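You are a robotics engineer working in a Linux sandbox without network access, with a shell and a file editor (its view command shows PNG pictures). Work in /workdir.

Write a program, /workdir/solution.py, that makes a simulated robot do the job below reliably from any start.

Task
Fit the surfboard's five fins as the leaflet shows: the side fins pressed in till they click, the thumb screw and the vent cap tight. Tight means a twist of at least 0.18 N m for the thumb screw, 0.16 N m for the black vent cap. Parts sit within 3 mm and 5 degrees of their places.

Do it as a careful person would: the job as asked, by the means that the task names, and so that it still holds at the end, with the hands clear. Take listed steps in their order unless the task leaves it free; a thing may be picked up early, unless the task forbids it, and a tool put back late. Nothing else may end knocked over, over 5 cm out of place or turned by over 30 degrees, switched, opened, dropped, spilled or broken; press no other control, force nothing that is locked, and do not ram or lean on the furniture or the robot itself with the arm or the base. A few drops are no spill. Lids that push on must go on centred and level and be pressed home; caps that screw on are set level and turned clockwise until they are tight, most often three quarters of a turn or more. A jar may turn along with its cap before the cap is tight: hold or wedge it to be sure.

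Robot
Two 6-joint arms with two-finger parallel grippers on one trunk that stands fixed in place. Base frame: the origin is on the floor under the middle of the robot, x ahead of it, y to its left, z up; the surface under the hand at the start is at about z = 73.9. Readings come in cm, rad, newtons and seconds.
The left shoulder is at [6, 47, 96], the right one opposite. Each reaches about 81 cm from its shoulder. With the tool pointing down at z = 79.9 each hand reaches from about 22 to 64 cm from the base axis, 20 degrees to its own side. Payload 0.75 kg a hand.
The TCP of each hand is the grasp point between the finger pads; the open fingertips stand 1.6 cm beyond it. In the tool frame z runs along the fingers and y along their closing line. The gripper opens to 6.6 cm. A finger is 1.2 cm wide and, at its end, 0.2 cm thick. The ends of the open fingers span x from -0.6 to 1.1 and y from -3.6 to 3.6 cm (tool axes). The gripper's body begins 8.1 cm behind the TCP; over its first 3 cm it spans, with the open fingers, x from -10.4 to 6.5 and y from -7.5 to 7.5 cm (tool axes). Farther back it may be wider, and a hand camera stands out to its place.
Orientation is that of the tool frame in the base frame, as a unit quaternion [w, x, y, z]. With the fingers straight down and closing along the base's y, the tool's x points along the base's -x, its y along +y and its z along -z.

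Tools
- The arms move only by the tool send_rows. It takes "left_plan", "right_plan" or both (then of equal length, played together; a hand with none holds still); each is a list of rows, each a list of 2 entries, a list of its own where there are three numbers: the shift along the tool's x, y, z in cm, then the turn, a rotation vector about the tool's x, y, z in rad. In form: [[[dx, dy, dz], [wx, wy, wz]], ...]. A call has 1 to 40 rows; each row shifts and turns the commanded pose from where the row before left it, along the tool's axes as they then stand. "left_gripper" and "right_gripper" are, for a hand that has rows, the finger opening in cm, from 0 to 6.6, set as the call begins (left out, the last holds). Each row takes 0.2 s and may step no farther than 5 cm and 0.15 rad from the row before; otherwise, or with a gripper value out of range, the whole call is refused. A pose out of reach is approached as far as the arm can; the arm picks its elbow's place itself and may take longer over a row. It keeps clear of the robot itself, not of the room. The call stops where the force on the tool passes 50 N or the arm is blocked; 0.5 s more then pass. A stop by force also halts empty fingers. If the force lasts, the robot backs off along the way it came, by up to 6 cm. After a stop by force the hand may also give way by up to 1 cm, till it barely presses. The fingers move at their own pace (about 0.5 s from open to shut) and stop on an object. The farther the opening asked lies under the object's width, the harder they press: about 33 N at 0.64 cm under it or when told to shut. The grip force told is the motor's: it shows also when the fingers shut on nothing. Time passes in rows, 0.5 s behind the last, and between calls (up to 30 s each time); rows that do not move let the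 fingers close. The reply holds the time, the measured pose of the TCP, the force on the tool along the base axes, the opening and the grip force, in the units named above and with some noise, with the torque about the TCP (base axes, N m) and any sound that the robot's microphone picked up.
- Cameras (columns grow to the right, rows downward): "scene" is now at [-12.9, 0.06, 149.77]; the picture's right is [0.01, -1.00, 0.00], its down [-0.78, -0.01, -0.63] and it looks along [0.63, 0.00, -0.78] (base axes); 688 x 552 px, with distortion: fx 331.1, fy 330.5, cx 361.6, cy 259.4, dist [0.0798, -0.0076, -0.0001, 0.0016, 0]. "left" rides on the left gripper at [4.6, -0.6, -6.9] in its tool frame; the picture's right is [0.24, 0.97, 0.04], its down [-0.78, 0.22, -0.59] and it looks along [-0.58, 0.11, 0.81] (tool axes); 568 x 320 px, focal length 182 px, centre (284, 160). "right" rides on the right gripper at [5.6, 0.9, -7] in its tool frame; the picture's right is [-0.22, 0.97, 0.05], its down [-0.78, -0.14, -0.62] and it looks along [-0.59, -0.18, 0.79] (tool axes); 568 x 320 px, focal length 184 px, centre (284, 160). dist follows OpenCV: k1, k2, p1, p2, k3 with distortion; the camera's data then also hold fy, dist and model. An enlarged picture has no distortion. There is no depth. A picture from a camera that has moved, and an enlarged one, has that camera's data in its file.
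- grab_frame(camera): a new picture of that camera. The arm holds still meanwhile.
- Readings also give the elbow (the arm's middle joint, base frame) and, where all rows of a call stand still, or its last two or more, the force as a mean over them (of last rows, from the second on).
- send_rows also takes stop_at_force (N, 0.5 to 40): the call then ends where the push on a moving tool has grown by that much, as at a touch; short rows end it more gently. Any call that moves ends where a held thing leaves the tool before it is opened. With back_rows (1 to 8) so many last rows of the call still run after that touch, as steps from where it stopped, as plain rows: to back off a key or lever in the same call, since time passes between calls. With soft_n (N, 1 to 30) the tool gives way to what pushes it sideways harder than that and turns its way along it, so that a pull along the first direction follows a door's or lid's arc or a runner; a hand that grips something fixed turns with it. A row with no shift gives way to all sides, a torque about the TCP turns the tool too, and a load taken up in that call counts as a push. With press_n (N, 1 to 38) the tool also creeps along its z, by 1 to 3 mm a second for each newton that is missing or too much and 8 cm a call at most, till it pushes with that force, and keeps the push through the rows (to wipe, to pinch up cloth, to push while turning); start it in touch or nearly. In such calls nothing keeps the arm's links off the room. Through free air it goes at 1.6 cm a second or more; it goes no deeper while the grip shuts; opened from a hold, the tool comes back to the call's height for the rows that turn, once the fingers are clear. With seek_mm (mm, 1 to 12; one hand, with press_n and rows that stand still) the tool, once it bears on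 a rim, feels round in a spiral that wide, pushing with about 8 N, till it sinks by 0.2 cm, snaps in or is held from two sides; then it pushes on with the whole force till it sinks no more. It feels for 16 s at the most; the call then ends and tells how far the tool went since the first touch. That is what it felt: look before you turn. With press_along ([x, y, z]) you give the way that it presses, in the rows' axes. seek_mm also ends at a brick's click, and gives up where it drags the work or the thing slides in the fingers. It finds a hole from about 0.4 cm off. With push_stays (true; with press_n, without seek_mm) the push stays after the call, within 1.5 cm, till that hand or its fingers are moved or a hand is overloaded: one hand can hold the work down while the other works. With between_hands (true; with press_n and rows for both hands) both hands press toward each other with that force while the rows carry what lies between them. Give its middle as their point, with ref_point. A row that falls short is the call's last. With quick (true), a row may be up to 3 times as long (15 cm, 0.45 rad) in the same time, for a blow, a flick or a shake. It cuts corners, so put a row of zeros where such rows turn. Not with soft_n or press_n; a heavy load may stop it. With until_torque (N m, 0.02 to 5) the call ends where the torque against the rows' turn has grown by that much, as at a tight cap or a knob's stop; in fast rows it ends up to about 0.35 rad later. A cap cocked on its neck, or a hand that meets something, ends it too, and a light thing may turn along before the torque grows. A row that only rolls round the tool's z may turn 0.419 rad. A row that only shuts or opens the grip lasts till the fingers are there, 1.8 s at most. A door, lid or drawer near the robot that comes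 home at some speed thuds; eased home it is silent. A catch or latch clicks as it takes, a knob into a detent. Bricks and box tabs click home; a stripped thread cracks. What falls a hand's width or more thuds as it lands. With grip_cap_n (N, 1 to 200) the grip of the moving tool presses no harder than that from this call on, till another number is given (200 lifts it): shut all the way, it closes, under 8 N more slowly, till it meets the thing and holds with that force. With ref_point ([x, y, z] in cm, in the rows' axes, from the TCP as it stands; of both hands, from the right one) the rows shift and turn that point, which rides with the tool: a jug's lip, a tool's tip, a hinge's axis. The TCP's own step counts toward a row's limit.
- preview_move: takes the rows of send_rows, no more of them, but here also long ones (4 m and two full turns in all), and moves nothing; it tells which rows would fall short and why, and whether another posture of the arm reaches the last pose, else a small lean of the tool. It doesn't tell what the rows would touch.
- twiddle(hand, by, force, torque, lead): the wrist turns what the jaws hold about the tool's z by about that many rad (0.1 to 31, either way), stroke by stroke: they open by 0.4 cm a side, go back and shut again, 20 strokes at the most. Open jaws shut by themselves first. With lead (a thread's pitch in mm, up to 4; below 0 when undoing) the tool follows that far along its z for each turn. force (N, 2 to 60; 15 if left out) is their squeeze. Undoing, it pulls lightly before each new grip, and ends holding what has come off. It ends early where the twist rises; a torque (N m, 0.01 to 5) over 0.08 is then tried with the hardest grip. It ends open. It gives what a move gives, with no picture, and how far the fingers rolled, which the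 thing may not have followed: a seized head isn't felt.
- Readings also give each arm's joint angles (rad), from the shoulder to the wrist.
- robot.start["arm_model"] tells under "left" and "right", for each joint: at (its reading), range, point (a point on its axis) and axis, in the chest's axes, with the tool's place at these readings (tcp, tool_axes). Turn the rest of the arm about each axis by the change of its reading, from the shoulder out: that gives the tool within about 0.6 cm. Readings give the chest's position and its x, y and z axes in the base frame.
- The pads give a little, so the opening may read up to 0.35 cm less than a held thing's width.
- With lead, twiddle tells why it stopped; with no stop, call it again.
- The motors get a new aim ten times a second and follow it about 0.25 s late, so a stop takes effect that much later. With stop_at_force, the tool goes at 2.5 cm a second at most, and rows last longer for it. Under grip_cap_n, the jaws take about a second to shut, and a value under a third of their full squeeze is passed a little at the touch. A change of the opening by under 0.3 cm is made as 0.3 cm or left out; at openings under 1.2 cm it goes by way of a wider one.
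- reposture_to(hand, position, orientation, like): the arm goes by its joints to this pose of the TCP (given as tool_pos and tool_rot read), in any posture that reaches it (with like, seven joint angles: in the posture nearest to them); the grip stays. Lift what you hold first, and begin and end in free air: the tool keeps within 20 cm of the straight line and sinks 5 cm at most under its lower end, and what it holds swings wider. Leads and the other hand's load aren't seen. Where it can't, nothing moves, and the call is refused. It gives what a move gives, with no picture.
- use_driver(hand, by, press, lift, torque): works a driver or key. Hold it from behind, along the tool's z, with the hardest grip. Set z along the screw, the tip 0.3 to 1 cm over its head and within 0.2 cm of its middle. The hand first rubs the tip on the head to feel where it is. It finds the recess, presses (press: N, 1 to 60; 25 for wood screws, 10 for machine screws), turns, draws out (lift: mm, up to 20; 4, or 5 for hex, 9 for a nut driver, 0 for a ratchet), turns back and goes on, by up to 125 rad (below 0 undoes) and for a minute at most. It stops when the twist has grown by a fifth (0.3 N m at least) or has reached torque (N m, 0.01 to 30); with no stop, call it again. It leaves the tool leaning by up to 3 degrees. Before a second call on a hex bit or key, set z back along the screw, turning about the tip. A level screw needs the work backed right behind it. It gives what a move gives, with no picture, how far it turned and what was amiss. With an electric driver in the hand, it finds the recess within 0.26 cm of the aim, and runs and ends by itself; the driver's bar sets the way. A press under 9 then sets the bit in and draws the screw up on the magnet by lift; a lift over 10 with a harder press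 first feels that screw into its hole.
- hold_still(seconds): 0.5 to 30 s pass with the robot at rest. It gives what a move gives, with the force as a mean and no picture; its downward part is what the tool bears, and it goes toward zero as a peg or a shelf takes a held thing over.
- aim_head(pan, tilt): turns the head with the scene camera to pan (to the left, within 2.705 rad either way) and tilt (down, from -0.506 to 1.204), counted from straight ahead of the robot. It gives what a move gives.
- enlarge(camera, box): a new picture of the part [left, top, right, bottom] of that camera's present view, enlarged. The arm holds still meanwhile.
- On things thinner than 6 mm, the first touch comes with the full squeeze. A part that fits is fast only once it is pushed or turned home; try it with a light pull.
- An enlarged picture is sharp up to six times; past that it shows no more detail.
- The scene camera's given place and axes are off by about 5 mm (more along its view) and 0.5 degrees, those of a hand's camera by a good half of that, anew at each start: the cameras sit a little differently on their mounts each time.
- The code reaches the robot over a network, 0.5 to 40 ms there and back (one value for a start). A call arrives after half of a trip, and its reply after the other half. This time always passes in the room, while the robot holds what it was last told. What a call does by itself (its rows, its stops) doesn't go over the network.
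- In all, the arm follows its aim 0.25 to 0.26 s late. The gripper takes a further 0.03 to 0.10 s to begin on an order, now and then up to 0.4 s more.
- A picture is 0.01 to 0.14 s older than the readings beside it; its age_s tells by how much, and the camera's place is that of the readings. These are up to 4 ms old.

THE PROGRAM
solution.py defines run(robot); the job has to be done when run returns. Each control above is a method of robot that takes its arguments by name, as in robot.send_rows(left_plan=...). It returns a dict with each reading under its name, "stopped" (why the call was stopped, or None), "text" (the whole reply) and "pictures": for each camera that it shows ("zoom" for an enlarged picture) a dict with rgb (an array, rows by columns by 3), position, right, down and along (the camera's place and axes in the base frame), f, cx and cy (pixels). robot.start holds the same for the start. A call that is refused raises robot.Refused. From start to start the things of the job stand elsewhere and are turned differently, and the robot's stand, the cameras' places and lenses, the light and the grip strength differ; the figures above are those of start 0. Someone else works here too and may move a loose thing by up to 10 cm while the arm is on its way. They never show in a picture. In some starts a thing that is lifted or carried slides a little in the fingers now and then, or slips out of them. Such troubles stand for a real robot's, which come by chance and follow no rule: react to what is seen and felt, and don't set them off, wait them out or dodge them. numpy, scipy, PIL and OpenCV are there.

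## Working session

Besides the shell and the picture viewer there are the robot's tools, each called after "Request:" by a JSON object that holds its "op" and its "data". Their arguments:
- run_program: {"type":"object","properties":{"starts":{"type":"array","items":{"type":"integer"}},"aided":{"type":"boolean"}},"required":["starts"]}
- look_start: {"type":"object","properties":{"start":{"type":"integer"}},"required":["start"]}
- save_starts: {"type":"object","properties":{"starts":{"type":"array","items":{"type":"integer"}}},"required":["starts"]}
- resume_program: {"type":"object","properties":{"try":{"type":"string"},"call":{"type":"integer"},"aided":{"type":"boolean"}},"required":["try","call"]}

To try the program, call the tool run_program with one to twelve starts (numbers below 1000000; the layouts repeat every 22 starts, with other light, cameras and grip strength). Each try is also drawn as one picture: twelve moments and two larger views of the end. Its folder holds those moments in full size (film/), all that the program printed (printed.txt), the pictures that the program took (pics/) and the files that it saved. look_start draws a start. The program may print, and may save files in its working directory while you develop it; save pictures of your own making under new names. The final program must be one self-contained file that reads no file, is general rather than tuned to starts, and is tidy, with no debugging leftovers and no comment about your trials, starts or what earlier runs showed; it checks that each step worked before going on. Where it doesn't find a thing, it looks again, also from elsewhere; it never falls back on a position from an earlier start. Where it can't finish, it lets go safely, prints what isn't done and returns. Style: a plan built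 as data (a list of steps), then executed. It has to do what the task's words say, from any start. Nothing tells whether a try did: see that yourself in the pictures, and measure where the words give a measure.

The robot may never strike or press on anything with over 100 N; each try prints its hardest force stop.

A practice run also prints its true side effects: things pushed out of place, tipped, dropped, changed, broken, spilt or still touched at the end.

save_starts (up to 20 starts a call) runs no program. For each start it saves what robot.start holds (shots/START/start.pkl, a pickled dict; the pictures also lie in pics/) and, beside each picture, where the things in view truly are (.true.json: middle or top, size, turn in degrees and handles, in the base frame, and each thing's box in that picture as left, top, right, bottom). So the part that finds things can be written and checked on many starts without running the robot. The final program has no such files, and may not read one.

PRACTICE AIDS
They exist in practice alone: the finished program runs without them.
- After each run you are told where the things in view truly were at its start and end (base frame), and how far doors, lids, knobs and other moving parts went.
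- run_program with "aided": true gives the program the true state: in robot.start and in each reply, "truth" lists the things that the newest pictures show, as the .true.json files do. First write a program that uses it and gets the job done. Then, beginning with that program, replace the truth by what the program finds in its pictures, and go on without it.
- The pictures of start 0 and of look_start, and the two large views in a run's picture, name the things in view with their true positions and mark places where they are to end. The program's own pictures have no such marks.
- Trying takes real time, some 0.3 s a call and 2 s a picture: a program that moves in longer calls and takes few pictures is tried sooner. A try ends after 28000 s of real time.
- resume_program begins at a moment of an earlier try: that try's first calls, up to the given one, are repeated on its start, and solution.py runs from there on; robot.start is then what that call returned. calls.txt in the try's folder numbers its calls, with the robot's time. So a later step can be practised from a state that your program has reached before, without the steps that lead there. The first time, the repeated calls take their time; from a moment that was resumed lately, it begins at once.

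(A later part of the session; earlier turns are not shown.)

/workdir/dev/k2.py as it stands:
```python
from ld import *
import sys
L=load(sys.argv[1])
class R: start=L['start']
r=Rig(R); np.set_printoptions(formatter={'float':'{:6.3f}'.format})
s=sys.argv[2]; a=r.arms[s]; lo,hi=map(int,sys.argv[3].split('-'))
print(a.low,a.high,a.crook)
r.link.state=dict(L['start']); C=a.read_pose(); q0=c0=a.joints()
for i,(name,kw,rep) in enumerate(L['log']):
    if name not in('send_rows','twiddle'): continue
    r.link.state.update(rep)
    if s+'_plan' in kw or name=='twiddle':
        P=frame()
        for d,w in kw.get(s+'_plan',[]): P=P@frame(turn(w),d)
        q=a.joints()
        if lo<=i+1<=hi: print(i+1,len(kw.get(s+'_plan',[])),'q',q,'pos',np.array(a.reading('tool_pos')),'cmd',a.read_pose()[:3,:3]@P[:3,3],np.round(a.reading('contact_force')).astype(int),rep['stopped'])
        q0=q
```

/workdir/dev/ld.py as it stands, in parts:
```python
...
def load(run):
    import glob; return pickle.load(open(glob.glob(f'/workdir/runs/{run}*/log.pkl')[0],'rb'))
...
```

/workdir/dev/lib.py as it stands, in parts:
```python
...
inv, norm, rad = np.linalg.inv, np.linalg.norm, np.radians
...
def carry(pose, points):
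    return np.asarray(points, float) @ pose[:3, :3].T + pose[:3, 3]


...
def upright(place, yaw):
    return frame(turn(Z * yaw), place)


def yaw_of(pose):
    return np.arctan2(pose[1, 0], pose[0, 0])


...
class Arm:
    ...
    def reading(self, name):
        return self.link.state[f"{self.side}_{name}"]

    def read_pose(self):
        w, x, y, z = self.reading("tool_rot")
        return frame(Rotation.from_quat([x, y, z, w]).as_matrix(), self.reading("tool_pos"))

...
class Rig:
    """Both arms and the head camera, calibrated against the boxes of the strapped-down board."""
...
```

View /workdir/runs/019_start12/film.png

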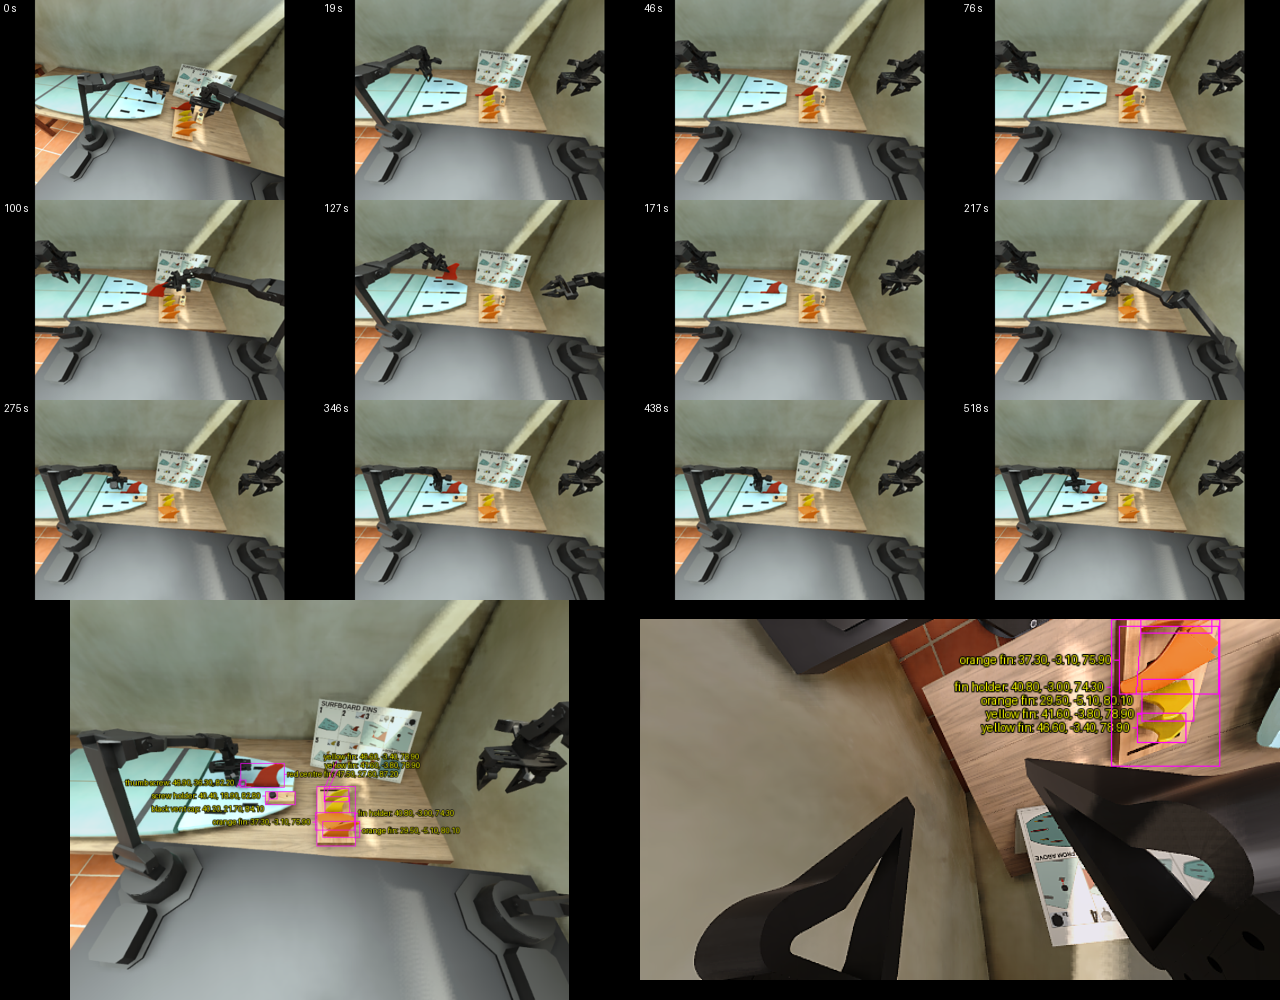

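```bash
cd /workdir && for s in 2 7 12 20 5; do echo == $s; grep -E 'STEP|stopped|Stop|left the|thud|Lost|Trouble' runs/019_start$s/out.txt | grep -v torque | cut -c1-250 | head -24; done
```

```text
== 2
STEP #0 find the board
STEP #7 calibrate the left arm
STEP #30 calibrate the right arm
STEP #52 fit the red centre fin
STEP #157 bring the screw holder within reach
STEP #195 screw the thumb screw tight
#224 send_rows ['stopped in row 4 (left hand): the held thing left the tool; the commanded pose is now the measured one']
Traceback (most recent call last): File "solution.py", line 1494, in run try: _run(SPY) ~~~~^^^^^ File "solution.py", line 1442, in run dbg('STEP #%d'%SPY.n,title); action(*args) ~~~~~~^^^^^^^ File "solution.py", line 1375, in fit mouth = self.set_in
== 7
STEP #0 find the board
STEP #5 calibrate the left arm
STEP #26 calibrate the right arm
STEP #48 fit the red centre fin
STEP #117 bring the screw holder within reach
#136 send_rows ['stopped in row 6 (right hand): the held thing left the tool; the commanded pose is now the measured one']
Traceback (most recent call last): File "solution.py", line 1494, in run try: _run(SPY) ~~~~^^^^^ File "solution.py", line 1442, in run dbg('STEP #%d'%SPY.n,title); action(*args) ~~~~~~^^^^^^^ File "solution.py", line 1275, in fetch_holder self.move_
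== 12
STEP #0 find the board
STEP #7 calibrate the left arm
STEP #29 calibrate the right arm
STEP #51 fit the red centre fin
STEP #120 bring the screw holder within reach
#129 send_rows ['stops so far: 1, the hardest at 50 N', 'stopped in row 7 (right hand): the force on the tool passed its limit at 50 N (the readings are from after the stop); the commanded pose is now the measured one']
STEP #162 screw the thumb screw tight
#322 send_rows ['stops so far: 1, the hardest at 50 N', 'stopped in row 1 (left hand): the held thing left the tool; the commanded pose is now the measured one']
#335 send_rows ['stops so far: 2, the hardest at 58 N', 'stopped in row 26 (left hand): the force on the tool passed its limit at 58 N (the readings are from after the stop); the commanded pose is now the measured one']
#336 send_rows ['stops so far: 3, the hardest at 58 N', 'stopped in row 12 (left hand): the force on the tool passed its limit at 55 N (the readings are from after the stop); the commanded pose is now the measured one']
== 20
STEP #0 find the board
STEP #5 calibrate the left arm
STEP #28 calibrate the right arm
STEP #50 fit the red centre fin
STEP #128 bring the screw holder within reach
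STEP #167 screw the thumb screw tight
STEP #791 screw the vent cap tight
STEP #904 put the screw holder back
STEP #943 click in the far yellow fin
STEP #1035 click in the near yellow fin
STEP #1120 click in the far orange fin
STEP #1214 click in the near orange fin
== 5
STEP #0 find the board
STEP #6 calibrate the left arm
STEP #28 calibrate the right arm
STEP #50 fit the red centre fin
STEP #117 bring the screw holder within reach
STEP #152 screw the thumb screw tight
STEP #503 screw the vent cap tight
Traceback (most recent call last): File "solution.py", line 1494, in run try: _run(SPY) ~~~~^^^^^ File "solution.py", line 1442, in run dbg('STEP #%d'%SPY.n,title); action(*args) ~~~~~~^^^^^^^ File "solution.py", line 1374, in fit knob = self.pick(na
```

```bash
cd /workdir/dev && python k2.py 019_start12 left 300-337 | cut -c1-230; grep -n -A14 'take #30' ../runs/019_start12/out.txt | cut -c1-200 | head -30
```

```text
[-2.954 -1.740  0.275 -2.934 -1.733 -2.934] [ 2.954  1.147  2.867  2.934  2.099  2.934] 0.1958692369918143
300 1 q [ 0.252  0.399  1.763  0.006  0.969 -1.115] pos [46.880 36.410 84.610] cmd [ 0.000  0.000  0.000] [-1  0  2] None
301 1 q [ 0.250  0.400  1.763  0.010  0.970 -1.174] pos [46.880 36.430 84.610] cmd [ 0.000  0.000  0.000] [-1  1  3] None
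302 1 q [ 0.252  0.400  1.763  0.004  0.969 -1.220] pos [46.890 36.430 84.610] cmd [ 0.000  0.000  0.000] [-1  0  3] None
307 1 q [ 0.250  0.400  1.763  0.009  0.969 -1.260] pos [46.900 36.440 84.620] cmd [ 0.000  0.000  0.000] [-2  1  3] None
312 1 q [ 0.250  0.400  1.763  0.008  0.970 -1.300] pos [46.900 36.450 84.620] cmd [ 0.000  0.000  0.000] [-2  1  0] None
317 1 q [ 0.249  0.400  1.762  0.010  0.970 -1.347] pos [46.910 36.460 84.630] cmd [ 0.000  0.000  0.000] [1 0 1] None
318 1 q [ 0.250  0.400  1.763  0.003  0.969 -1.406] pos [46.940 36.510 84.620] cmd [ 0.000  0.000  0.000] [1 2 4] None
319 1 q [ 0.249  0.399  1.763  0.002  0.969 -1.464] pos [46.960 36.590 84.630] cmd [ 0.000  0.000  0.000] [1 1 4] None
320 1 q [ 0.248  0.399  1.763  0.002  0.968 -1.518] pos [46.980 36.640 84.630] cmd [ 0.000  0.000  0.000] [4 0 3] None
321 1 q [ 0.225  0.398  1.762 -0.006  0.969 -1.599] pos [47.280 37.680 84.680] cmd [ 0.000  0.000  0.000] [-1  7  1] None
322 1 q [ 0.224  0.398  1.762 -0.006  0.969 -1.601] pos [47.290 37.700 84.680] cmd [ 0.000  0.000  0.000] [0 0 0] stopped in row 1 (left hand): the held thing left the tool; the commanded pose is now the measured one
323 2 q [ 0.224  0.398  1.762 -0.008  0.968 -1.823] pos [47.280 37.760 84.670] cmd [ 0.000  0.000  0.000] [-1  0  0] None
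324 1 q [ 0.223  0.398  1.762 -0.005  0.968 -1.892] pos [47.280 37.760 84.670] cmd [ 0.000  0.000  0.000] [1 1 0] None
325 1 q [ 0.221  0.398  1.762 -0.004  0.968 -1.951] pos [47.290 37.780 84.670] cmd [ 0.000  0.000  0.000] [3 0 0] None
326 1 q [ 0.222  0.398  1.762 -0.006  0.968 -2.010] pos [47.290 37.800 84.670] cmd [ 0.000  0.000  0.000] [-1  0  0] None
327 1 q [ 0.222  0.398  1.762 -0.005  0.969 -2.077] pos [47.290 37.790 84.670] cmd [ 0.000  0.000  0.000] [0 0 1] None
328 1 q [ 0.223  0.398  1.762 -0.008  0.968 -2.128] pos [47.280 37.790 84.670] cmd [ 0.000  0.000  0.000] [-1  1  2] None
329 1 q [ 0.222  0.399  1.762 -0.006  0.969 -2.190] pos [47.280 37.800 84.670] cmd [ 0.000  0.000  0.000] [-1  1  0] None
330 3 q [ 0.222  0.398  1.762 -0.005  0.969 -2.193] pos [47.280 37.800 84.670] cmd [-0.010  0.083 -0.014] [-1  1  1] None
331 4 q [ 0.220  0.398  1.763 -0.004  0.973 -2.194] pos [47.220 37.890 84.680] cmd [ 0.000  0.000  0.000] [1 0 0] None
332 5 q [ 0.216  0.398  1.755 -0.013  0.956 -2.724] pos [47.880 38.030 84.890] cmd [ 0.000  0.000  0.000] [ 7 -1 -2] None
335 40 q [ 0.225  0.381  1.792 -0.006  1.045  0.455] pos [44.900 38.210 84.720] cmd [ 0.000  0.000  0.000] [-2  1  3] stopped in row 26 (left hand): the force on the tool passed its limit at 58 N (the readings are from after the s
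336 12 q [ 0.225  0.383  1.791 -0.005  1.042  0.432] pos [44.990 38.190 84.680] cmd [ 1.988 -2.148 -0.555] [-3  1  9] stopped in row 12 (left hand): the force on the tool passed its limit at 55 N (the readings are from after the s
337 4 q [ 0.225  0.382  1.791 -0.005  1.034  0.441] pos [45.130 38.140 84.680] cmd [ 0.000  0.000  0.000] [0 0 0] None
```

```bash
cd /workdir/dev && python k2.py 019_start2/ left 221-228 | cut -c1-230;  python k2.py 019_start7 right 133-139 | cut -c1-230; grep -h 'left the tool' ../runs/*/out.txt /dev/null -H | cut -c1-140
```

```text
[-2.954 -1.740  0.275 -2.934 -1.733 -2.934] [ 2.954  1.147  2.867  2.934  2.099  2.934] 0.19604937823355284
133 8 q [ 0.703  0.667  1.855 -1.399  0.568  2.059] pos [50.170 -23.460 76.700] cmd [-0.462 -0.040 -4.439] [-2 -2  3] None
134 4 q [ 0.704  0.667  1.853 -1.403  0.567  2.059] pos [50.240 -23.310 76.740] cmd [ 0.000  0.000  0.000] [-3 -3  2] None
135 7 q [ 0.704  0.591  1.868 -1.293  0.582  1.940] pos [50.000 -23.460 79.470] cmd [-0.027 -0.150  4.060] [ 3  3 -5] None
136 12 q [ 0.705  0.429  1.860 -1.069  0.654  1.673] pos [49.890 -23.640 86.200] cmd [ 0.052 -0.049 13.904] [0 0 0] stopped in row 6 (right hand): the held thing left the tool; the commanded pose is now the measured one
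137 36 q [ 0.820  0.786  0.977  0.545  0.962 -1.035] pos [43.070  5.150 91.350] cmd [-26.824 -12.639  6.905] [-6 -6  0] None
138 5 q [ 0.818  0.841  1.038  0.611  0.864 -1.134] pos [43.070  5.290 86.660] cmd [ 0.173 -0.286 -5.254] [0 1 3] None
../runs/017_start2/out.txt:#261 send_rows ['stopped in row 1 (left hand): the held thing left the tool; the commanded pose is now the measur
../runs/019_start12/out.txt:#322 send_rows ['stops so far: 1, the hardest at 50 N', 'stopped in row 1 (left hand): the held thing left the t
../runs/019_start2/out.txt:#224 send_rows ['stopped in row 4 (left hand): the held thing left the tool; the commanded pose is now the measur
../runs/019_start7/out.txt:#136 send_rows ['stopped in row 6 (right hand): the held thing left the tool; the commanded pose is now the measuTraceback (most recent call last):
  File "/workdir/dev/k2.py", line 3, in <module>
    L=load(sys.argv[1])
  File "/workdir/dev/ld.py", line 5, in load
    import glob; return pickle.load(open(glob.glob(f'/workdir/runs/{run}*/log.pkl')[0],'rb'))
                                         ~~~~~~~~~~~~~~~~~~~~~~~~~~~~~~~~~~~~~~~~~~^^^
IndexError: list index out of range
```

```bash
cd /workdir/dev && sed -i "s#runs/{run}\*/log.pkl')\[0\]#runs/{run}/log.pkl')[0] if glob.glob(f'/workdir/runs/{run}/log.pkl') else glob.glob(f'/workdir/runs/{run}*/log.pkl')[0]#" ld.py && for s in 3 4 6 12 20; do echo == $s; grep -E '^(twist|stroke)' ../runs/019_start$s/out.txt | awk '{ if($1=="twist") printf "%s:%s ",$2,$3; else printf "| " }' | cut -c1-1400; echo; done; cat k3.py; python k2.py 019_start2 left 221-228 | cut -c1-230
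```

```text
== 3
| | | | | -2.46:0.09 -2.51:0.12 -2.54:0.15 -2.58:0.15 -2.62:0.14 -2.65:0.15 -2.68:0.13 | 2.99:0.13 2.93:0.15 2.90:0.16 2.87:0.17 2.83:0.18 2.80:0.15 2.76:0.18 2.73:0.16 2.70:0.21 2.66:0.17 2.63:0.17 2.60:0.21 2.56:0.21 2.53:0.22 2.49:0.20 2.46:0.21 2.43:0.24 2.39:0.23 2.35:0.24 2.33:0.23 2.28:0.27 2.26:0.24 2.22:0.29 | | | | | 2.64:0.36 | 

== 4
| | | | | 0.38:0.06 0.28:0.12 0.26:0.11 0.21:0.14 0.18:0.14 0.14:0.15 0.10:0.15 0.08:0.16 0.04:0.17 0.01:0.14 -0.03:0.18 -0.06:0.18 -0.10:0.20 -0.13:0.18 -0.17:0.22 -0.20:0.19 -0.23:0.21 -0.27:0.25 -0.30:0.23 -0.34:0.23 -0.37:0.26 -0.41:0.26 | 2.84:0.22 2.81:0.23 2.77:0.24 2.74:0.24 2.71:0.26 2.67:0.25 2.63:0.25 2.60:0.27 2.56:0.26 2.53:0.31 | | | | -0.87:0.33 | 

== 6
| | | | | -0.22:0.11 -0.26:0.12 -0.29:0.14 -0.34:0.13 -0.37:0.17 -0.40:0.15 -0.44:0.18 -0.47:0.14 -0.50:0.15 -0.54:0.20 -0.57:0.18 -0.61:0.20 -0.64:0.18 -0.67:0.20 -0.71:0.22 -0.74:0.22 -0.78:0.23 -0.81:0.21 -0.85:0.26 -0.89:0.20 -0.93:0.20 -0.97:0.23 -1.02:0.22 | 2.90:0.20 2.84:0.24 2.80:0.27 2.76:0.22 2.71:0.21 2.60:0.22 2.55:0.23 2.50:0.25 2.46:0.25 2.42:0.27 2.38:0.27 2.34:0.26 2.29:0.25 2.26:0.27 2.13:0.24 2.09:0.27 2.04:0.28 1.99:0.29 | | | | -1.37:0.13 -1.40:0.39 | 

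== 12
| | | | | -0.85:0.09 -1.25:0.09 -1.28:0.10 -1.32:0.11 | 

== 20
| | | | | | 1.99:0.13 1.96:0.12 1.92:0.15 1.89:0.12 1.85:0.14 1.81:0.14 1.77:0.14 1.73:0.14 1.69:0.15 1.65:0.15 1.54:0.17 1.50:0.15 1.46:0.16 1.42:0.15 1.38:0.17 1.34:0.16 1.30:0.20 1.26:0.20 1.22:0.19 1.19:0.19 1.15:0.20 | 2.82:0.18 2.78:0.17 2.73:0.21 2.68:0.17 2.64:0.17 2.60:0.20 2.56:0.20 2.51:0.21 2.39:0.19 2.35:0.21 2.29:0.18 2.25:0.21 2.20:0.19 2.15:0.21 2.10:0.21 1.99:0.21 1.94:0.21 1.90:0.24 1.85:0.20 1.80:0.22 1.76:0.23 | 2.84:0.22 2.79:0.20 2.75:0.23 2.70:0.21 2.65:0.24 2.61:0.21 2.56:0.23 2.50:0.22 2.45:0.21 2.40:0.24 2.35:0.23 2.30:0.23 2.25:0.25 2.20:0.26 2.15:0.23 2.04:0.25 1.98:0.21 1.94:0.25 1.88:0.23 1.84:0.25 1.79:0.22 | 3.00:0.16 2.97:0.24 2.92:0.21 2.86:0.21 2.82:0.26 2.76:0.18 2.72:0.21 2.61:0.20 2.57:0.25 2.52:0.26 2.46:0.26 2.41:0.24 2.29:0.24 2.23:0.24 2.18:0.25 2.13:0.28 2.08:0.26 2.03:0.27 1.98:0.27 1.92:0.24 1.86:0.28 | | | | -0.18:0.17 -0.32:0.34 | 

from ld import *
import sys
L=load(sys.argv[1])
for n in map(int,sys.argv[2:]):
    name,kw,rep=L['log'][n-1]
    print(n,name,{k:v for k,v in kw.items() if 'plan' not in k},rep.get('left_tool_pos'),rep.get('left_width'),rep.get('clock'))
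    for t in rep.get('truth') or []:
        if 'thumb' in t['name'] or 'vent' in t['name'] or 'cap' in t['name']: print('   ',{k:v for k,v in t.items() if k not in('box',)})
[-2.954 -1.740  0.275 -2.934 -1.733 -2.934] [ 2.954  1.147  2.867  2.934  2.099  2.934] 0.19601311029580287
221 1 q [ 0.768  0.592  1.332  0.010  1.257 -1.642] pos [41.140 12.800 87.240] cmd [-0.017  0.035  0.014] [-4  4 -1] None
222 4 q [ 0.767  0.592  1.332  0.013  1.257 -1.642] pos [41.140 12.800 87.240] cmd [ 0.000  0.000  0.000] [-4  3  0] None
223 11 q [ 0.767  0.571  1.289  0.013  1.330 -1.644] pos [41.120 12.820 89.530] cmd [ 0.074 -0.090  3.913] [ 0 -1 -3] None
224 7 q [ 0.766  0.520  1.142  0.011  1.525 -1.644] pos [41.190 12.870 96.400] cmd [ 0.046 -0.099 10.540] [ 1 -1  1] stopped in row 4 (left hand): the held thing left the tool; the commanded pose is now the measured one
225 9 q [ 0.391  0.432  1.133  0.013  1.625 -2.710] pos [49.350 28.840 101.000] cmd [16.654  7.223  3.898] [-6  3 -2] None
226 9 q [ 0.393  0.504  1.432  0.012  1.250 -2.718] pos [49.180 28.840 88.750] cmd [-0.421 -0.041 -13.116] [ 0 -1  1] None
227 5 q [ 0.401  0.526  1.452  0.005  1.204 -2.715] pos [49.200 28.580 87.140] cmd [ 0.088 -0.161 -1.215] [1 0 2] None
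228 2 q [ 0.397  0.515  1.452  0.010  1.207 -2.715] pos [49.250 28.640 87.660] cmd [ 0.588  0.028  1.956] [ 2 -1 -2] None
```

```bash
cd /workdir/dev && cat > t5.py <<'E'
from ld import *
import sys,re
for run in sys.argv[1:]:
    L=load(run)
    class R: start=L['start']
    r=Rig(R); a=r.left
    takes=[(int(m[1]),m[2]) for m in re.finditer(r'take #(\d+) (screw|vent) left',open(f'../runs/{run}/out.txt').read())]
    print('==',run)
    for n,nm in takes:
        r.link.state.update(L['log'][n-1][2]); P0=a.read_pose(); out=[]; w=[a.reading('width')]
        for name,kw,rep in L['log'][n:]:
            if name!='send_rows': continue
            if 'left_gripper' in kw: break
            r.link.state.update(rep); out.append(carry(inv(a.read_pose()),carry(P0,1.25*Z))); w.append(a.reading('width'))
        o=np.array(out)
        if abs(o).max()<3: print(n,nm,len(o),'knob in hand x',o[:,0].min().round(2),o[:,0].max().round(2),'y',o[:,1].min().round(2),o[:,1].max().round(2),'w',w[0],min(w),a.reading('finger_force'))
E
python t5.py 019_start12 019_start20 019_start6; grep '^take.*screw left' ../runs/019_start12/out.txt; cat ../runs/019_start20/printed.txt | head; ls ../runs/019_start20/
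```

```text
== 019_start12
220 screw 3 knob in hand x -0.05 0.0 y 0.02 0.02 w 2.16 2.16 33.3
234 screw 3 knob in hand x 0.01 0.02 y -0.0 0.02 w 2.18 2.18 32.6
250 screw 3 knob in hand x -0.01 0.01 y -0.0 0.01 w 2.18 2.18 32.6
261 screw 3 knob in hand x -0.04 0.02 y -0.0 0.03 w 2.16 2.16 33.1
272 screw 3 knob in hand x -0.06 -0.0 y 0.02 0.02 w 2.18 2.18 32.9
288 screw 26 knob in hand x -1.55 -0.08 y 0.01 0.99 w 2.18 0.0 26.1
== 019_start20
229 screw 3 knob in hand x -0.01 0.03 y -0.0 0.03 w 2.13 2.11 33.1
244 screw 3 knob in hand x -0.22 -0.01 y 0.07 0.09 w 2.13 2.11 32.9
257 screw 3 knob in hand x -0.02 0.06 y -0.06 -0.0 w 2.13 2.11 33.2
272 screw 3 knob in hand x 0.01 0.35 y -0.19 -0.07 w 2.15 2.15 32.8
287 screw 3 knob in hand x 0.01 0.38 y -0.18 -0.13 w 2.15 2.15 32.8
302 screw 3 knob in hand x 0.02 0.16 y -0.07 -0.06 w 2.15 2.13 33.1
317 screw 26 knob in hand x 0.04 0.49 y 0.09 0.16 w 2.13 2.11 33.2
439 screw 26 knob in hand x -0.06 0.11 y -0.02 0.03 w 2.11 2.1 32.8
561 screw 26 knob in hand x -0.02 0.24 y 0.01 0.05 w 2.13 2.13 32.8
678 screw 25 knob in hand x 0.01 0.49 y 0.01 0.14 w 2.13 2.13 33.0
851 vent 3 knob in hand x -0.0 0.01 y -0.01 0.0 w 2.42 2.42 32.8
862 vent 3 knob in hand x -0.03 0.14 y -0.06 -0.05 w 2.4 2.4 32.7
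873 vent 3 knob in hand x -0.0 0.07 y -0.0 -0.0 w 2.38 2.38 33.3
884 vent 8 knob in hand x 0.07 0.12 y -0.0 0.03 w 2.38 2.38 33.6
== 019_start6
245 screw 3 knob in hand x 0.03 0.07 y -0.02 -0.02 w 2.47 2.47 33.0
261 screw 3 knob in hand x 0.0 0.18 y -0.11 -0.04 w 2.47 2.47 33.1
273 screw 3 knob in hand x -0.07 0.01 y 0.03 0.04 w 2.47 2.47 32.9
288 screw 3 knob in hand x -0.01 0.01 y 0.01 0.02 w 2.47 2.47 33.0
304 screw 3 knob in hand x -0.16 -0.02 y 0.03 0.04 w 2.47 2.47 33.3
320 screw 26 knob in hand x 0.17 0.22 y -0.06 0.07 w 2.47 2.47 33.2
450 screw 22 knob in hand x -0.13 0.02 y -0.0 0.05 w 2.47 2.47 33.1
597 vent 3 knob in hand x -0.0 0.09 y -0.02 -0.01 w 2.77 2.77 32.9
612 vent 3 knob in hand x -0.04 0.02 y 0.01 0.04 w 2.75 2.75 32.7
627 vent 3 knob in hand x 0.01 0.13 y -0.04 -0.04 w 2.75 2.75 32.7
639 vent 9 knob in hand x -0.16 -0.14 y 0.04 0.09 w 2.75 2.75 33.4
take #186 screw left [-0.08 -0.04 1.24][-114.6 -0.1 179.8] 2.18
take #220 screw left [-0.06 -0.02 1.27][ -28.9 -0. -179.9] 2.16
take #234 screw left [-0.01 -0. 1.29][ -29. -0.1 -179.9] 2.18
take #250 screw left [-0.01 -0.03 1.2 ][ -28.6 0.2 -180. ] 2.18
take #261 screw left [-0.01 -0. 1.3 ][ -28.5 -0.1 -180. ] 2.16
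take #272 screw left [-0.04 -0.01 1.26][ -29.1 -0.2 -180. ] 2.18
take #288 screw left [-0.02 -0. 1.26][-29. -0. 180.] 2.18
calls.txt
ck_1035_in_the_near_yellow_fin.bin
ck_1120__in_the_far_orange_fin.bin
ck_1214_in_the_near_orange_fin.bin
ck_128_ew_holder_within_reach.bin
ck_167__the_thumb_screw_tight.bin
ck_50_fit_the_red_centre_fin.bin
ck_791_rew_the_vent_cap_tight.bin
ck_904__the_screw_holder_back.bin
ck_943__in_the_far_yellow_fin.bin
film
film.png
log.pkl
out.txt
pics
printed.txt
solution.py
```

```bash
cd /workdir/dev && python k2.py 019_start6 left 420-462 | cut -c1-150; python k2.py 019_start6 left 525-552 | cut -c1-150; python - <<'E'
from ld import *
L=load('019_start6')
for n in list(range(425,445))+list(range(535,549)):
    name,kw,rep=L['log'][n-1]
    if name in('send_rows','hold_still'): print(n,name,np.sum([r[1] for r in kw['left_plan']],0) if 'left_plan' in kw else '',rep['left_joint angles'][6],rep['left_ft_torque'],rep['clock'])
E
```

```text
[-2.954 -1.740  0.275 -2.934 -1.733 -2.934] [ 2.954  1.147  2.867  2.934  2.099  2.934] 0.1960147551357338
423 1 q [ 0.413  0.539  1.418  0.028  1.125 -0.914] pos [51.110 26.670 87.430] cmd [ 0.000  0.000  0.000] [ 2 -2  0] None
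428 1 q [ 0.413  0.539  1.418  0.027  1.126 -0.955] pos [51.110 26.660 87.430] cmd [ 0.000  0.000  0.000] [ 2 -2  1] None
433 1 q [ 0.413  0.539  1.418  0.029  1.125 -1.006] pos [51.110 26.650 87.430] cmd [ 0.000  0.000  0.000] [-2  0  0] None
438 6 q [ 0.414  0.540  1.417  0.025  1.124 -0.512] pos [51.150 26.650 87.440] cmd [ 0.034  0.007  0.046] [2 0 4] None
439 4 q [ 0.414  0.540  1.417  0.028  1.125 -0.483] pos [51.140 26.620 87.440] cmd [ 0.000  0.000  0.000] [ 3 -1  0] None
440 13 q [ 0.414  0.539  1.421  0.029  1.117 -2.244] pos [51.150 26.610 87.350] cmd [ 0.000  0.000  0.000] [ 2 -1  0] None
443 40 q [ 0.406  0.539  1.419  0.040  1.119  3.054] pos [51.260 26.740 87.430] cmd [ 0.000  0.000  0.000] [ 1 -1  0] None
444 8 q [ 0.411  0.547  1.414  0.024  1.134  2.944] pos [51.090 26.850 87.180] cmd [-0.227 -0.090 -0.575] [0 0 1] None
445 9 q [ 0.412  0.543  1.410  0.026  1.134  2.928] pos [51.190 26.730 87.460] cmd [ 0.236 -0.309  1.638] [ 1 -1 -2] None
446 10 q [ 0.414  0.537  1.420  0.028  1.130  2.933] pos [50.970 26.670 87.520] cmd [-0.286  0.130 -0.206] [ 6 -2 -1] None
447 10 q [ 0.415  0.539  1.422  0.024  1.124  2.935] pos [51.000 26.650 87.350] cmd [ 0.056  0.018 -1.216] [-4  2  0] None
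448 10 q [ 0.414  0.545  1.412  0.025  1.132  2.932] pos [51.110 26.650 87.320] cmd [ 0.133  0.160 -0.016] [-4  3  0] None
449 10 q [ 0.411  0.541  1.417  0.030  1.131  2.933] pos [51.060 26.760 87.370] cmd [-0.062  0.066  1.247] [ 4 -2 -2] None
450 4 q [ 0.411  0.541  1.417  0.029  1.130  2.934] pos [51.060 26.780 87.370] cmd [ 0.000  0.000  0.000] [ 2 -1 -1] None
451 40 q [ 0.411  0.541  1.417  0.028  1.131  2.897] pos [51.050 26.790 87.350] cmd [ 0.000  0.000  0.000] [-1  0  2] stopped in row 2 (left hand): th
452 1 q [ 0.411  0.541  1.417  0.028  1.131  2.902] pos [51.040 26.790 87.350] cmd [ 0.000  0.000  0.000] [-2  0  1] None
457 1 q [ 0.411  0.542  1.417  0.029  1.131  2.857] pos [51.070 26.780 87.360] cmd [ 0.000  0.000  0.000] [1 0 1] None
462 1 q [ 0.411  0.542  1.417  0.028  1.132  2.820] pos [51.070 26.780 87.360] cmd [ 0.000  0.000  0.000] [ 1 -1  2] None
[-2.954 -1.740  0.275 -2.934 -1.733 -2.934] [ 2.954  1.147  2.867  2.934  2.099  2.934] 0.1960147551357338
529 1 q [ 0.409  0.541  1.417  0.032  1.130  2.096] pos [51.090 26.800 87.370] cmd [ 0.000  0.000  0.000] [ 3 -1  3] None
534 1 q [ 0.409  0.541  1.417  0.032  1.130  2.052] pos [51.100 26.800 87.370] cmd [ 0.000  0.000  0.000] [ 2 -1  2] None
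539 1 q [ 0.409  0.542  1.416  0.032  1.129  2.013] pos [51.110 26.790 87.370] cmd [ 0.000  0.000  0.000] [ 3 -1  4] None
544 3 q [ 0.410  0.542  1.417  0.034  1.126  2.233] pos [51.120 26.670 87.360] cmd [ 0.032  0.003 -0.026] [3 0 4] None
545 4 q [ 0.409  0.541  1.417  0.041  1.126  2.268] pos [51.090 26.650 87.360] cmd [ 0.000  0.000  0.000] [2 0 0] None
546 7 q [ 0.407  0.502  1.351  0.035  1.239  2.516] pos [51.140 26.780 91.140] cmd [ 0.340  0.089  4.903] [ 1  0 -4] None
547 6 q [ 0.408  0.450  1.033  0.030  1.604  2.522] pos [51.090 26.850 103.120] cmd [ 0.122 -0.081 10.588] [-6  2 -2] None
548 33 q [-0.234 -0.403  1.885  0.034  1.584 -0.265] pos [30.580 52.170 108.680] cmd [31.542  3.613 10.179] [4 1 2] None
549 25 q [ 0.775  0.564  0.915  0.005  1.625 -1.700] pos [42.860 10.770 100.980] cmd [-35.519 23.813 -10.521] [-5  5 -3] None
550 7 q [ 0.768  0.581  1.184  0.017  1.335 -1.721] pos [42.970 10.840 92.040] cmd [-0.058  0.019 -9.322] [1 0 2] None
425 hold_still  -0.929 [0.01, 0.23, 0.19] 610.9
426 hold_still  -0.932 [0.05, 0.22, 0.17] 611.9
427 hold_still  -0.932 [-0.01, 0.22, 0.17] 612.9
428 send_rows [-0.     0.     0.041] -0.956 [0.07, 0.11, 0.32] 613.7
429 hold_still  -0.965 [0.08, 0.03, 0.29] 614.7
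430 hold_still  -0.969 [0.02, 0.01, 0.21] 615.7
431 hold_still  -0.97 [0.03, -0.03, 0.21] 616.8
432 hold_still  -0.972 [0.09, -0.04, 0.2] 617.8
433 send_rows [ 0.    -0.     0.044] -1.007 [0.03, 0.08, 0.28] 618.5
434 hold_still  -1.012 [0.1, -0.04, 0.23] 619.5
435 hold_still  -1.014 [0.1, -0.05, 0.23] 620.6
436 hold_still  -1.016 [0.07, -0.1, 0.2] 621.6
437 hold_still  -1.018 [0.08, -0.07, 0.21] 622.6
438 send_rows [-0.002 -0.006 -0.566] -0.511 [0.04, 0.07, -0.29] 624.4
439 send_rows [0 0 0] -0.483 [0.03, 0.04, 0.01] 625.9
440 send_rows [-0.   -0.    1.77] -2.244 [-0.01, 0.02, 0.03] 629.1
443 send_rows [-0.    -0.    -5.476] 3.053 [0.0, -0.08, 0.01] 637.8
444 send_rows [ 0.009 -0.025  0.138] 2.943 [0.0, 0.1, 0.02] 640.0
535 hold_still  2.044 [0.07, 0.11, 0.28] 736.1
536 hold_still  2.04 [0.08, 0.09, 0.31] 737.1
537 hold_still  2.039 [0.07, 0.06, 0.28] 738.1
538 hold_still  2.037 [0.03, 0.2, 0.23] 739.2
539 send_rows [-0.     0.     0.046] 2.012 [0.09, 0.18, 0.43] 739.9
540 hold_still  2.002 [0.07, -0.05, 0.34] 740.9
541 hold_still  1.995 [0.05, 0.07, 0.27] 742.0
542 hold_still  1.993 [0.05, 0.21, 0.29] 743.0
543 hold_still  1.991 [0.03, 0.09, 0.27] 744.0
544 send_rows [-0.004  0.007 -0.323] 2.232 [0.11, 0.08, -0.32] 745.2
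545 send_rows [0 0 0] 2.267 [0.0, 0.05, -0.02] 746.7
546 send_rows [ 0.017  0.013 -0.24 ] 2.515 [-0.08, -0.1, -0.01] 748.7
547 send_rows [-0.016 -0.025  0.004] 2.522 [-0.03, -0.12, -0.02] 750.4
548 send_rows [ 0.    -0.02   2.152] -0.265 [0.02, -0.06, 0.04] 757.6
```

```bash
cd /workdir/dev && cat > t6.py <<'E'
from ld import *
import sys,re
for run in sys.argv[1:]:
    L=load(run); print('==',run); last=None; roll=[0,0]; held=False; q=0
    for n,(name,kw,rep) in enumerate(L['log'],1):
        if name in('send_rows','hold_still'):
            q2=rep['left_joint angles'][6]
            if 'left_gripper' in kw: held=kw['left_gripper']==0
            elif held: roll[q2>q]+=q2-q
            q=q2
        if name=='enlarge':
            for t in rep.get('truth') or []:
                if 'thumb' in t['name']:
                    v=(t['centre'],t.get('yaw'),t.get('tilt'),t['foot_top_z'])
                    if v!=last and (last is None or abs(roll[0])>.3): print(n,v,'rolled',np.degrees(roll).round(0)); roll=[0,0]
                    last=v
E
python t6.py 019_start6 019_start20 019_start12| cut -c1-150; tail -5 ../runs/019_start20/calls.txt | cut -c1-200
```

```text
== 019_start6
5 ([54.7, -26.0, 77.7], -73.0, 0, [76.0, 79.4]) rolled [0. 0.]
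167 ([43.4, 4.7, 89.0], 40.0, 1, [87.3, 90.7]) rolled [-31.  13.]
251 ([51.2, 27.3, 85.5], 92.0, 0, [83.8, 87.2]) rolled [-334.    1.]
267 ([51.2, 27.3, 85.4], 124.0, 0, [83.7, 87.1]) rolled [-328.    0.]
279 ([51.2, 27.3, 85.3], 157.0, 0, [83.6, 87.0]) rolled [-328.    0.]
294 ([51.2, 27.3, 85.2], -172.0, 0, [83.5, 86.9]) rolled [-329.    0.]
310 ([51.2, 27.3, 85.2], -141.0, 0, [83.5, 86.8]) rolled [-328.    0.]
441 ([51.2, 27.3, 85.1], 13.0, 0, [83.4, 86.8]) rolled [-221.   29.]
551 ([51.2, 27.3, 85.1], -1.0, 0, [83.4, 86.8]) rolled [-54.  14.]
== 019_start20
5 ([38.4, -30.2, 75.5], -175.0, 0, [74.0, 77.0]) rolled [0. 0.]
151 ([43.7, 2.5, 85.0], -98.0, 1, [83.5, 86.5]) rolled [-32.  10.]
235 ([52.1, 22.4, 82.3], -8.0, 0, [80.8, 83.8]) rolled [-330.   40.]
250 ([52.1, 22.4, 82.2], 25.0, 0, [80.8, 83.7]) rolled [-329.    0.]
263 ([52.1, 22.4, 82.2], 56.0, 0, [80.7, 83.6]) rolled [-329.    0.]
278 ([52.1, 22.4, 82.1], 88.0, 0, [80.6, 83.6]) rolled [-329.    0.]
293 ([52.1, 22.4, 82.0], 120.0, 0, [80.6, 83.5]) rolled [-328.    0.]
308 ([52.1, 22.4, 82.0], 153.0, 0, [80.5, 83.4]) rolled [-328.    0.]
430 ([52.1, 22.4, 82.0], 76.0, 0, [80.5, 83.4]) rolled [-98.  23.]
552 ([52.1, 22.4, 82.0], 57.0, 0, [80.5, 83.4]) rolled [-67.  16.]
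674 ([52.1, 22.4, 82.0], 45.0, 0, [80.5, 83.4]) rolled [-69.  12.]
794 ([52.1, 22.4, 82.0], 40.0, 0, [80.5, 83.4]) rolled [-68.  10.]
== 019_start12
7 ([45.7, -16.1, 75.6], 103.0, 0, [74.0, 77.1]) rolled [0. 0.]
148 ([40.3, 15.9, 84.9], -152.0, 2, [83.4, 86.5]) rolled [-46.   7.]
226 ([46.9, 36.3, 82.5], -91.0, 0, [81.0, 84.1]) rolled [-330.    4.]
240 ([46.9, 36.3, 82.5], -59.0, 0, [80.9, 84.0]) rolled [-329.    0.]
256 ([46.9, 36.3, 82.4], -26.0, 0, [80.9, 83.9]) rolled [-328.    0.]
267 ([46.9, 36.3, 82.3], 6.0, 0, [80.8, 83.8]) rolled [-328.    0.]
278 ([46.9, 36.3, 82.3], 38.0, 0, [80.7, 83.8]) rolled [-329.    0.]
333 ([46.9, 36.3, 82.2], 178.0, 0, [80.7, 83.7]) rolled [-289.    0.]
1299 1704.5 s send_rows
1300 1706.1 s send_rows
1301 1707.6 s send_rows
1302 1711.2 s send_rows
1303 1711.2 s enlarge
```

```bash
cd /workdir/dev && cat > t7.py <<'E'
from ld import *
import sys,re
L=load(sys.argv[1]); lo,hi=map(int,sys.argv[2].split('-')); s=''
for n in range(lo,hi):
    name,kw,rep=L['log'][n-1]
    if name=='send_rows': s+=' | %.2f:%d'%(rep['left_joint angles'][6],100*rep['left_ft_torque'][2]+.5)+('S' if rep['stopped'] else '')
    if name=='hold_still': s+=' %d'%(100*rep['left_ft_torque'][2]+.5)
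print(s)
E
python t7.py 019_start6 320-440; python t7.py 019_start6 450-545;  python t7.py 019_start6 639-660; python t7.py 019_start20 678-790; python t7.py 019_start20 884-903; python - <<'E'
from ld import *
L=load('019_start6')
for n in (246,262,274,289,305,321,451,640): print(n,L['log'][n-1][2]['left_ft_torque'],L['log'][n-1][2]['stopped'])
E
```

```text
 | 2.84:-1 | -0.13:-14S | -0.15:19 | -0.20:25 15 9 12 10 | -0.24:29 19 15 6 8 | -0.27:28 16 15 12 12 | -0.31:32 19 12 11 10 | -0.34:29 18 20 18 12 | -0.38:29 19 12 17 12 | -0.41:28 25 21 13 12 | -0.44:29 21 13 13 10 | -0.48:30 21 13 13 13 | -0.51:31 25 20 16 17 | -0.55:36 24 18 15 16 | -0.58:37 24 23 17 14 | -0.62:38 22 21 17 14 | -0.65:35 25 21 18 15 | -0.69:39 25 27 18 18 | -0.72:36 27 22 20 19 | -0.76:38 29 26 21 16 | -0.79:36 25 19 20 20 | -0.82:49 35 25 22 20 | -0.87:30 24 21 20 16 | -0.92:34 28 19 17 17 | -0.96:32 29 21 21 20 | -1.01:28 23 23 20 21 | -0.51:-28 | -0.48:1
 | 2.93:-6 | 2.90:-25S | 2.90:23 21 18 20 21 | 2.85:36 26 26 23 22 | 2.82:36 31 27 25 25 | 2.77:29 26 21 21 20 | 2.72:28 26 18 19 21 | 2.67:22 | 2.61:25 24 21 24 19 | 2.56:33 27 24 23 19 | 2.52:34 33 23 23 21 | 2.48:40 32 27 21 21 | 2.44:41 30 28 26 24 | 2.40:38 31 27 24 26 | 2.35:34 29 26 22 27 | 2.31:32 28 23 24 26 | 2.26:34 28 28 26 27 | 2.19:21 | 2.14:30 27 24 23 22 | 2.10:39 29 29 24 24 | 2.05:35 28 31 28 23 | 2.01:43 34 27 29 27 | 2.23:-31
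 | 2.85:0 | -1.04:-13S | -1.07:14 | -1.13:15 | -1.19:8 | -1.24:14 | -1.30:17 | -1.36:21 15 7 16 14 | -1.39:45 40 40 38 36 | -1.39:-15 | -1.37:-1 | -1.36:3 | -1.36:-1
 | 3.06:-1 | 3.01:-25S | 3.01:24 20 16 18 11 | 2.98:29 27 23 22 24 | 2.93:27 24 24 20 18 | 2.87:27 20 23 19 23 | 2.83:35 32 22 25 24 | 2.77:24 22 19 17 15 | 2.73:25 23 24 19 19 | 2.68:21 | 2.62:24 20 20 23 17 | 2.58:28 28 25 23 25 | 2.52:28 27 26 26 25 | 2.47:28 29 28 23 23 | 2.42:30 26 26 25 21 | 2.35:20 | 2.30:26 26 23 24 23 | 2.24:23 25 23 25 23 | 2.19:41 28 26 22 24 | 2.14:32 30 28 25 27 | 2.09:35 32 23 25 24 | 2.04:32 28 27 26 25 | 1.98:26 30 26 28 24 | 1.92:25 26 25 23 24 | 1.87:36 29 29 30 25 | 2.04:-28 | 2.05:1 | 2.25:-1
 | 2.87:-3 | -0.04:-14S | -0.05:18 | -0.11:18 | -0.17:22 20 19 13 14 | -0.22:20 | -0.27:17 | -0.31:43 35 36 35 30 | -0.30:-20 | -0.28:0 | -0.27:-3
246 [0.04, -0.21, 0.04] None
262 [0.08, -0.28, 0.01] None
274 [-0.16, -0.08, 0.03] None
289 [0.01, -0.17, 0.03] None
305 [0.09, 0.33, 0.02] None
321 [-0.14, -0.02, -0.15] stopped in row 31 (left hand): the torque grew by the amount asked; the commanded pose is now the measured one
451 [-0.08, -0.1, -0.26] stopped in row 2 (left hand): the torque grew by the amount asked; the commanded pose is now the measured one
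640 [0.01, 0.12, -0.14] stopped in row 40 (left hand): the torque grew by the amount asked; the commanded pose is now the measured one
```

```bash
cd /workdir/dev && python - <<'E'
from ld import *
LY=pickle.load(open('layouts.pkl','rb'))
np.set_printoptions(precision=1)
for s in range(22):
    B,size,bench,T=LY[s]; f=T['fin holder'][0]; k=T['screw holder'][0]; l=T['leaflet'][0]
    H=upright(np.r_[f['centre'][:2],0],rad(f['yaw']))
    rel=lambda t,P:'%s %4.0f'%(carry(inv(P),t['centre'])[:2],(t['yaw']-np.degrees(yaw_of(P))+180)%360-180)
    print('%2d %.2f'%(s,size),B[:2,3],'%4.0f'%np.degrees(yaw_of(B)),'fh',np.array(f['centre'][:2]),rel(f,B),'sh',np.array(k['centre'][:2]),rel(k,B),'in fh',rel(k,H),'lf',rel(l,B))
print(T['fin holder'][0]['size'],T['leaflet'][0]['size'],size)
E
```

```text
Traceback (most recent call last):
  File "<stdin>", line 5, in <module>
KeyError: 'leaflet'
```

```bash
cd /workdir/dev && python - <<'E'
from ld import *
LY=pickle.load(open('layouts.pkl','rb'))
np.set_printoptions(precision=1)
for s in range(22):
    B,size,bench,T=LY[s]; f=T['fin holder'][0]; k=T['screw holder'][0]; l=[v[0] for n,v in T.items() if 'leaf' in n][0]
    H=upright(np.r_[f['centre'][:2],0],rad(f['yaw']))
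    rel=lambda t,P:'%s %4.0f'%(carry(inv(P),t['centre'])[:2],(t['yaw']-np.degrees(yaw_of(P))+180)%360-180)
    print('%2d %.2f'%(s,size),B[:2,3],'%4.0f'%np.degrees(yaw_of(B)),'fh',np.array(f['centre'][:2]),rel(f,B),'sh',np.array(k['centre'][:2]),rel(k,B),'in fh',rel(k,H),'lf',rel(l,B))
print(T['fin holder'][0]['size'],l,size)
E
```

```text
Traceback (most recent call last):
  File "<stdin>", line 5, in <module>
IndexError: list index out of range
```

```bash
cd /workdir/dev && python - <<'E'
from ld import *
LY=pickle.load(open('layouts.pkl','rb'))
np.set_printoptions(precision=1)
for s in range(22):
    B,size,bench,T=LY[s]; f=T['fin holder'][0]; k=T['screw holder'][0]
    H=upright(np.r_[f['centre'][:2],0],rad(f['yaw']))
    rel=lambda t,P:'%s %4.0f'%(carry(inv(P),t['centre'])[:2],(t['yaw']-np.degrees(yaw_of(P))+180)%360-180)
    print('%2d %.2f'%(s,size),B[:2,3],'%4.0f'%np.degrees(yaw_of(B)),'fh',np.array(f['centre'][:2]),rel(f,B),'sh',np.array(k['centre'][:2]),rel(k,B),'in fh',rel(k,H))
print(T['fin holder'][0]['size'],size)
for s in (2,3,4,5,6,7,12,20):
    L=load('019_start%d'%s); B=LY[s][0]
    l=[t for t in L['start']['truth'] if 'leaf' in t['name']][0]; print(s,rel(l,B),l['size'],l['foot_top_z'],l.get('tilt'))
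E
```

```text
 0 0.94 [49.6 23. ]  -88 fh [42.6  3.4] [19.3 -7.8]   -2 sh [ 32.2 -13.6] [ 35.8 -18.9]   15 in fh [ 17.  -10.4]   17
 1 0.94 [48.6 21.6]  -87 fh [43.1 -5.9] [27.2 -6.8]   -2 sh [ 50.8 -21.6] [43.3  0.2]   32 in fh [15.8  7.4]   34
 2 0.95 [50.2 18.8]  -89 fh [48.7 -8.1] [26.8 -1.9]    3 sh [ 40.1 -25.4] [ 44.  -10.8]  -24 in fh [16.7 -9.8]  -27
 3 1.01 [53.  15.8]  -93 fh [46.7 -8.4] [24.5 -5.1]   -1 sh [ 35.6 -23.7] [ 40.3 -15.4]   -9 in fh [ 16. -10.]   -8
 4 1.02 [50.3 14.3]  -92 fh [48.2 -6.2] [20.6 -1.3]   22 sh [ 45.1 -29.1] [43.6 -3.4]   -8 in fh [ 20.5 -10.7]  -30
 5 0.96 [50.1 19.5]  -85 fh [50.1 -4.9] [24.3 -2. ]  -21 sh [ 38.8 -24.2] [ 42.6 -14.8]  -25 in fh [21.7 -5.5]   -4
 6 1.06 [52.6 16.1]  -89 fh [48.4 -6.6] [22.6 -4.6]    1 sh [ 57.6 -27.1] [43.3  4.1]  -22 in fh [20.8  8.5]  -23
 7 1.00 [50.6 14.9]  -90 fh [48.1 -8.1] [23.  -2.6]  -16 sh [ 50.2 -24.3] [39.2 -0.5]  -11 in fh [15.   6.5]    5
 8 1.03 [50.2 17.6]  -95 fh [45.5 -8.2] [26.  -2.7]   -8 sh [ 42.5 -26.8] [44.8 -4.2]  -24 in fh [18.8  1.3]  -16
 9 0.99 [49.  19.8]  -84 fh [43.4  0.8] [18.2 -7.7]  -27 sh [ 54.2 -24.8] [44.9  0.2]   31 in fh [20.  19.3]   58
10 1.04 [53.1 18.1]  -89 fh [48. -6.] [24.  -5.5]    3 sh [ 47.8 -28.5] [46.5 -6. ]  -30 in fh [22.4 -1.8]  -33
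11 0.97 [52.7 17.4]  -91 fh [45.5 -3.9] [21.5 -6.7]    7 sh [ 53.1 -23.8] [41.2  1.3]    5 in fh [20.6  5.5]   -2
12 0.95 [46.7 26.5]  -86 fh [40.6 -3.4] [29.4 -8.1]    1 sh [ 48.5 -16.6] [43.1 -1.1]  -15 in fh [13.8  6.7]  -16
13 0.93 [51.2 14. ]  -85 fh [50.4 -8.8] [22.6 -2.7]   -5 sh [ 48.9 -23.5] [37.1 -5.4]   12 in fh [14.7 -1.5]   17
14 0.97 [50.5 15.9]  -90 fh [46.4 -4.2] [20.2 -4.1]   16 sh [ 45.3 -25. ] [41.  -5.2]  -14 in fh [19.7 -6.8]  -30
15 0.97 [55.  16.7]  -93 fh [50.3 -8. ] [24.9 -3.5]   -9 sh [ 45.7 -24.9] [42.1 -7.2]   25 in fh [17.5 -1. ]   34
16 0.96 [50.8 16.1]  -90 fh [44.  -3.8] [19.9 -6.8]    1 sh [ 35.3 -28.2] [ 44.3 -15.5]  -21 in fh [24.2 -9.1]  -22
17 0.98 [52.4 17.3]  -91 fh [42.7 -3.9] [21.3 -9.3]    7 sh [ 47.9 -22.4] [39.7 -3.9]   11 in fh [18.9  3.2]    4
18 1.07 [48.2 22.6]  -83 fh [44.6 -2.3] [24.2 -6.6]   -1 sh [ 37.5 -19.4] [ 40.4 -15.7]   24 in fh [16.3 -8.8]   25
19 0.98 [51.9 20.6]  -87 fh [48.1 -7. ] [27.4 -5. ]   -3 sh [ 42.4 -21.6] [ 41.7 -11.4]  -28 in fh [14.6 -5.7]  -25
20 0.92 [52.  13.9]  -94 fh [ 52.5 -10.4] [24.2  2.2]  -28 sh [ 41.1 -29.7] [44.3 -7.8]   13 in fh [22.4  0.6]   41
21 0.96 [51.8 20.2]  -94 fh [40.9  3.4] [17.4 -9.8]    1 sh [ 52.1 -15.8] [35.9  2.6]  -33 in fh [18.6 12.2]  -34
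[14.4, 28.7, 2.5] 0.9566666666666667Traceback (most recent call last):
  File "<stdin>", line 12, in <module>
IndexError: list index out of range
```

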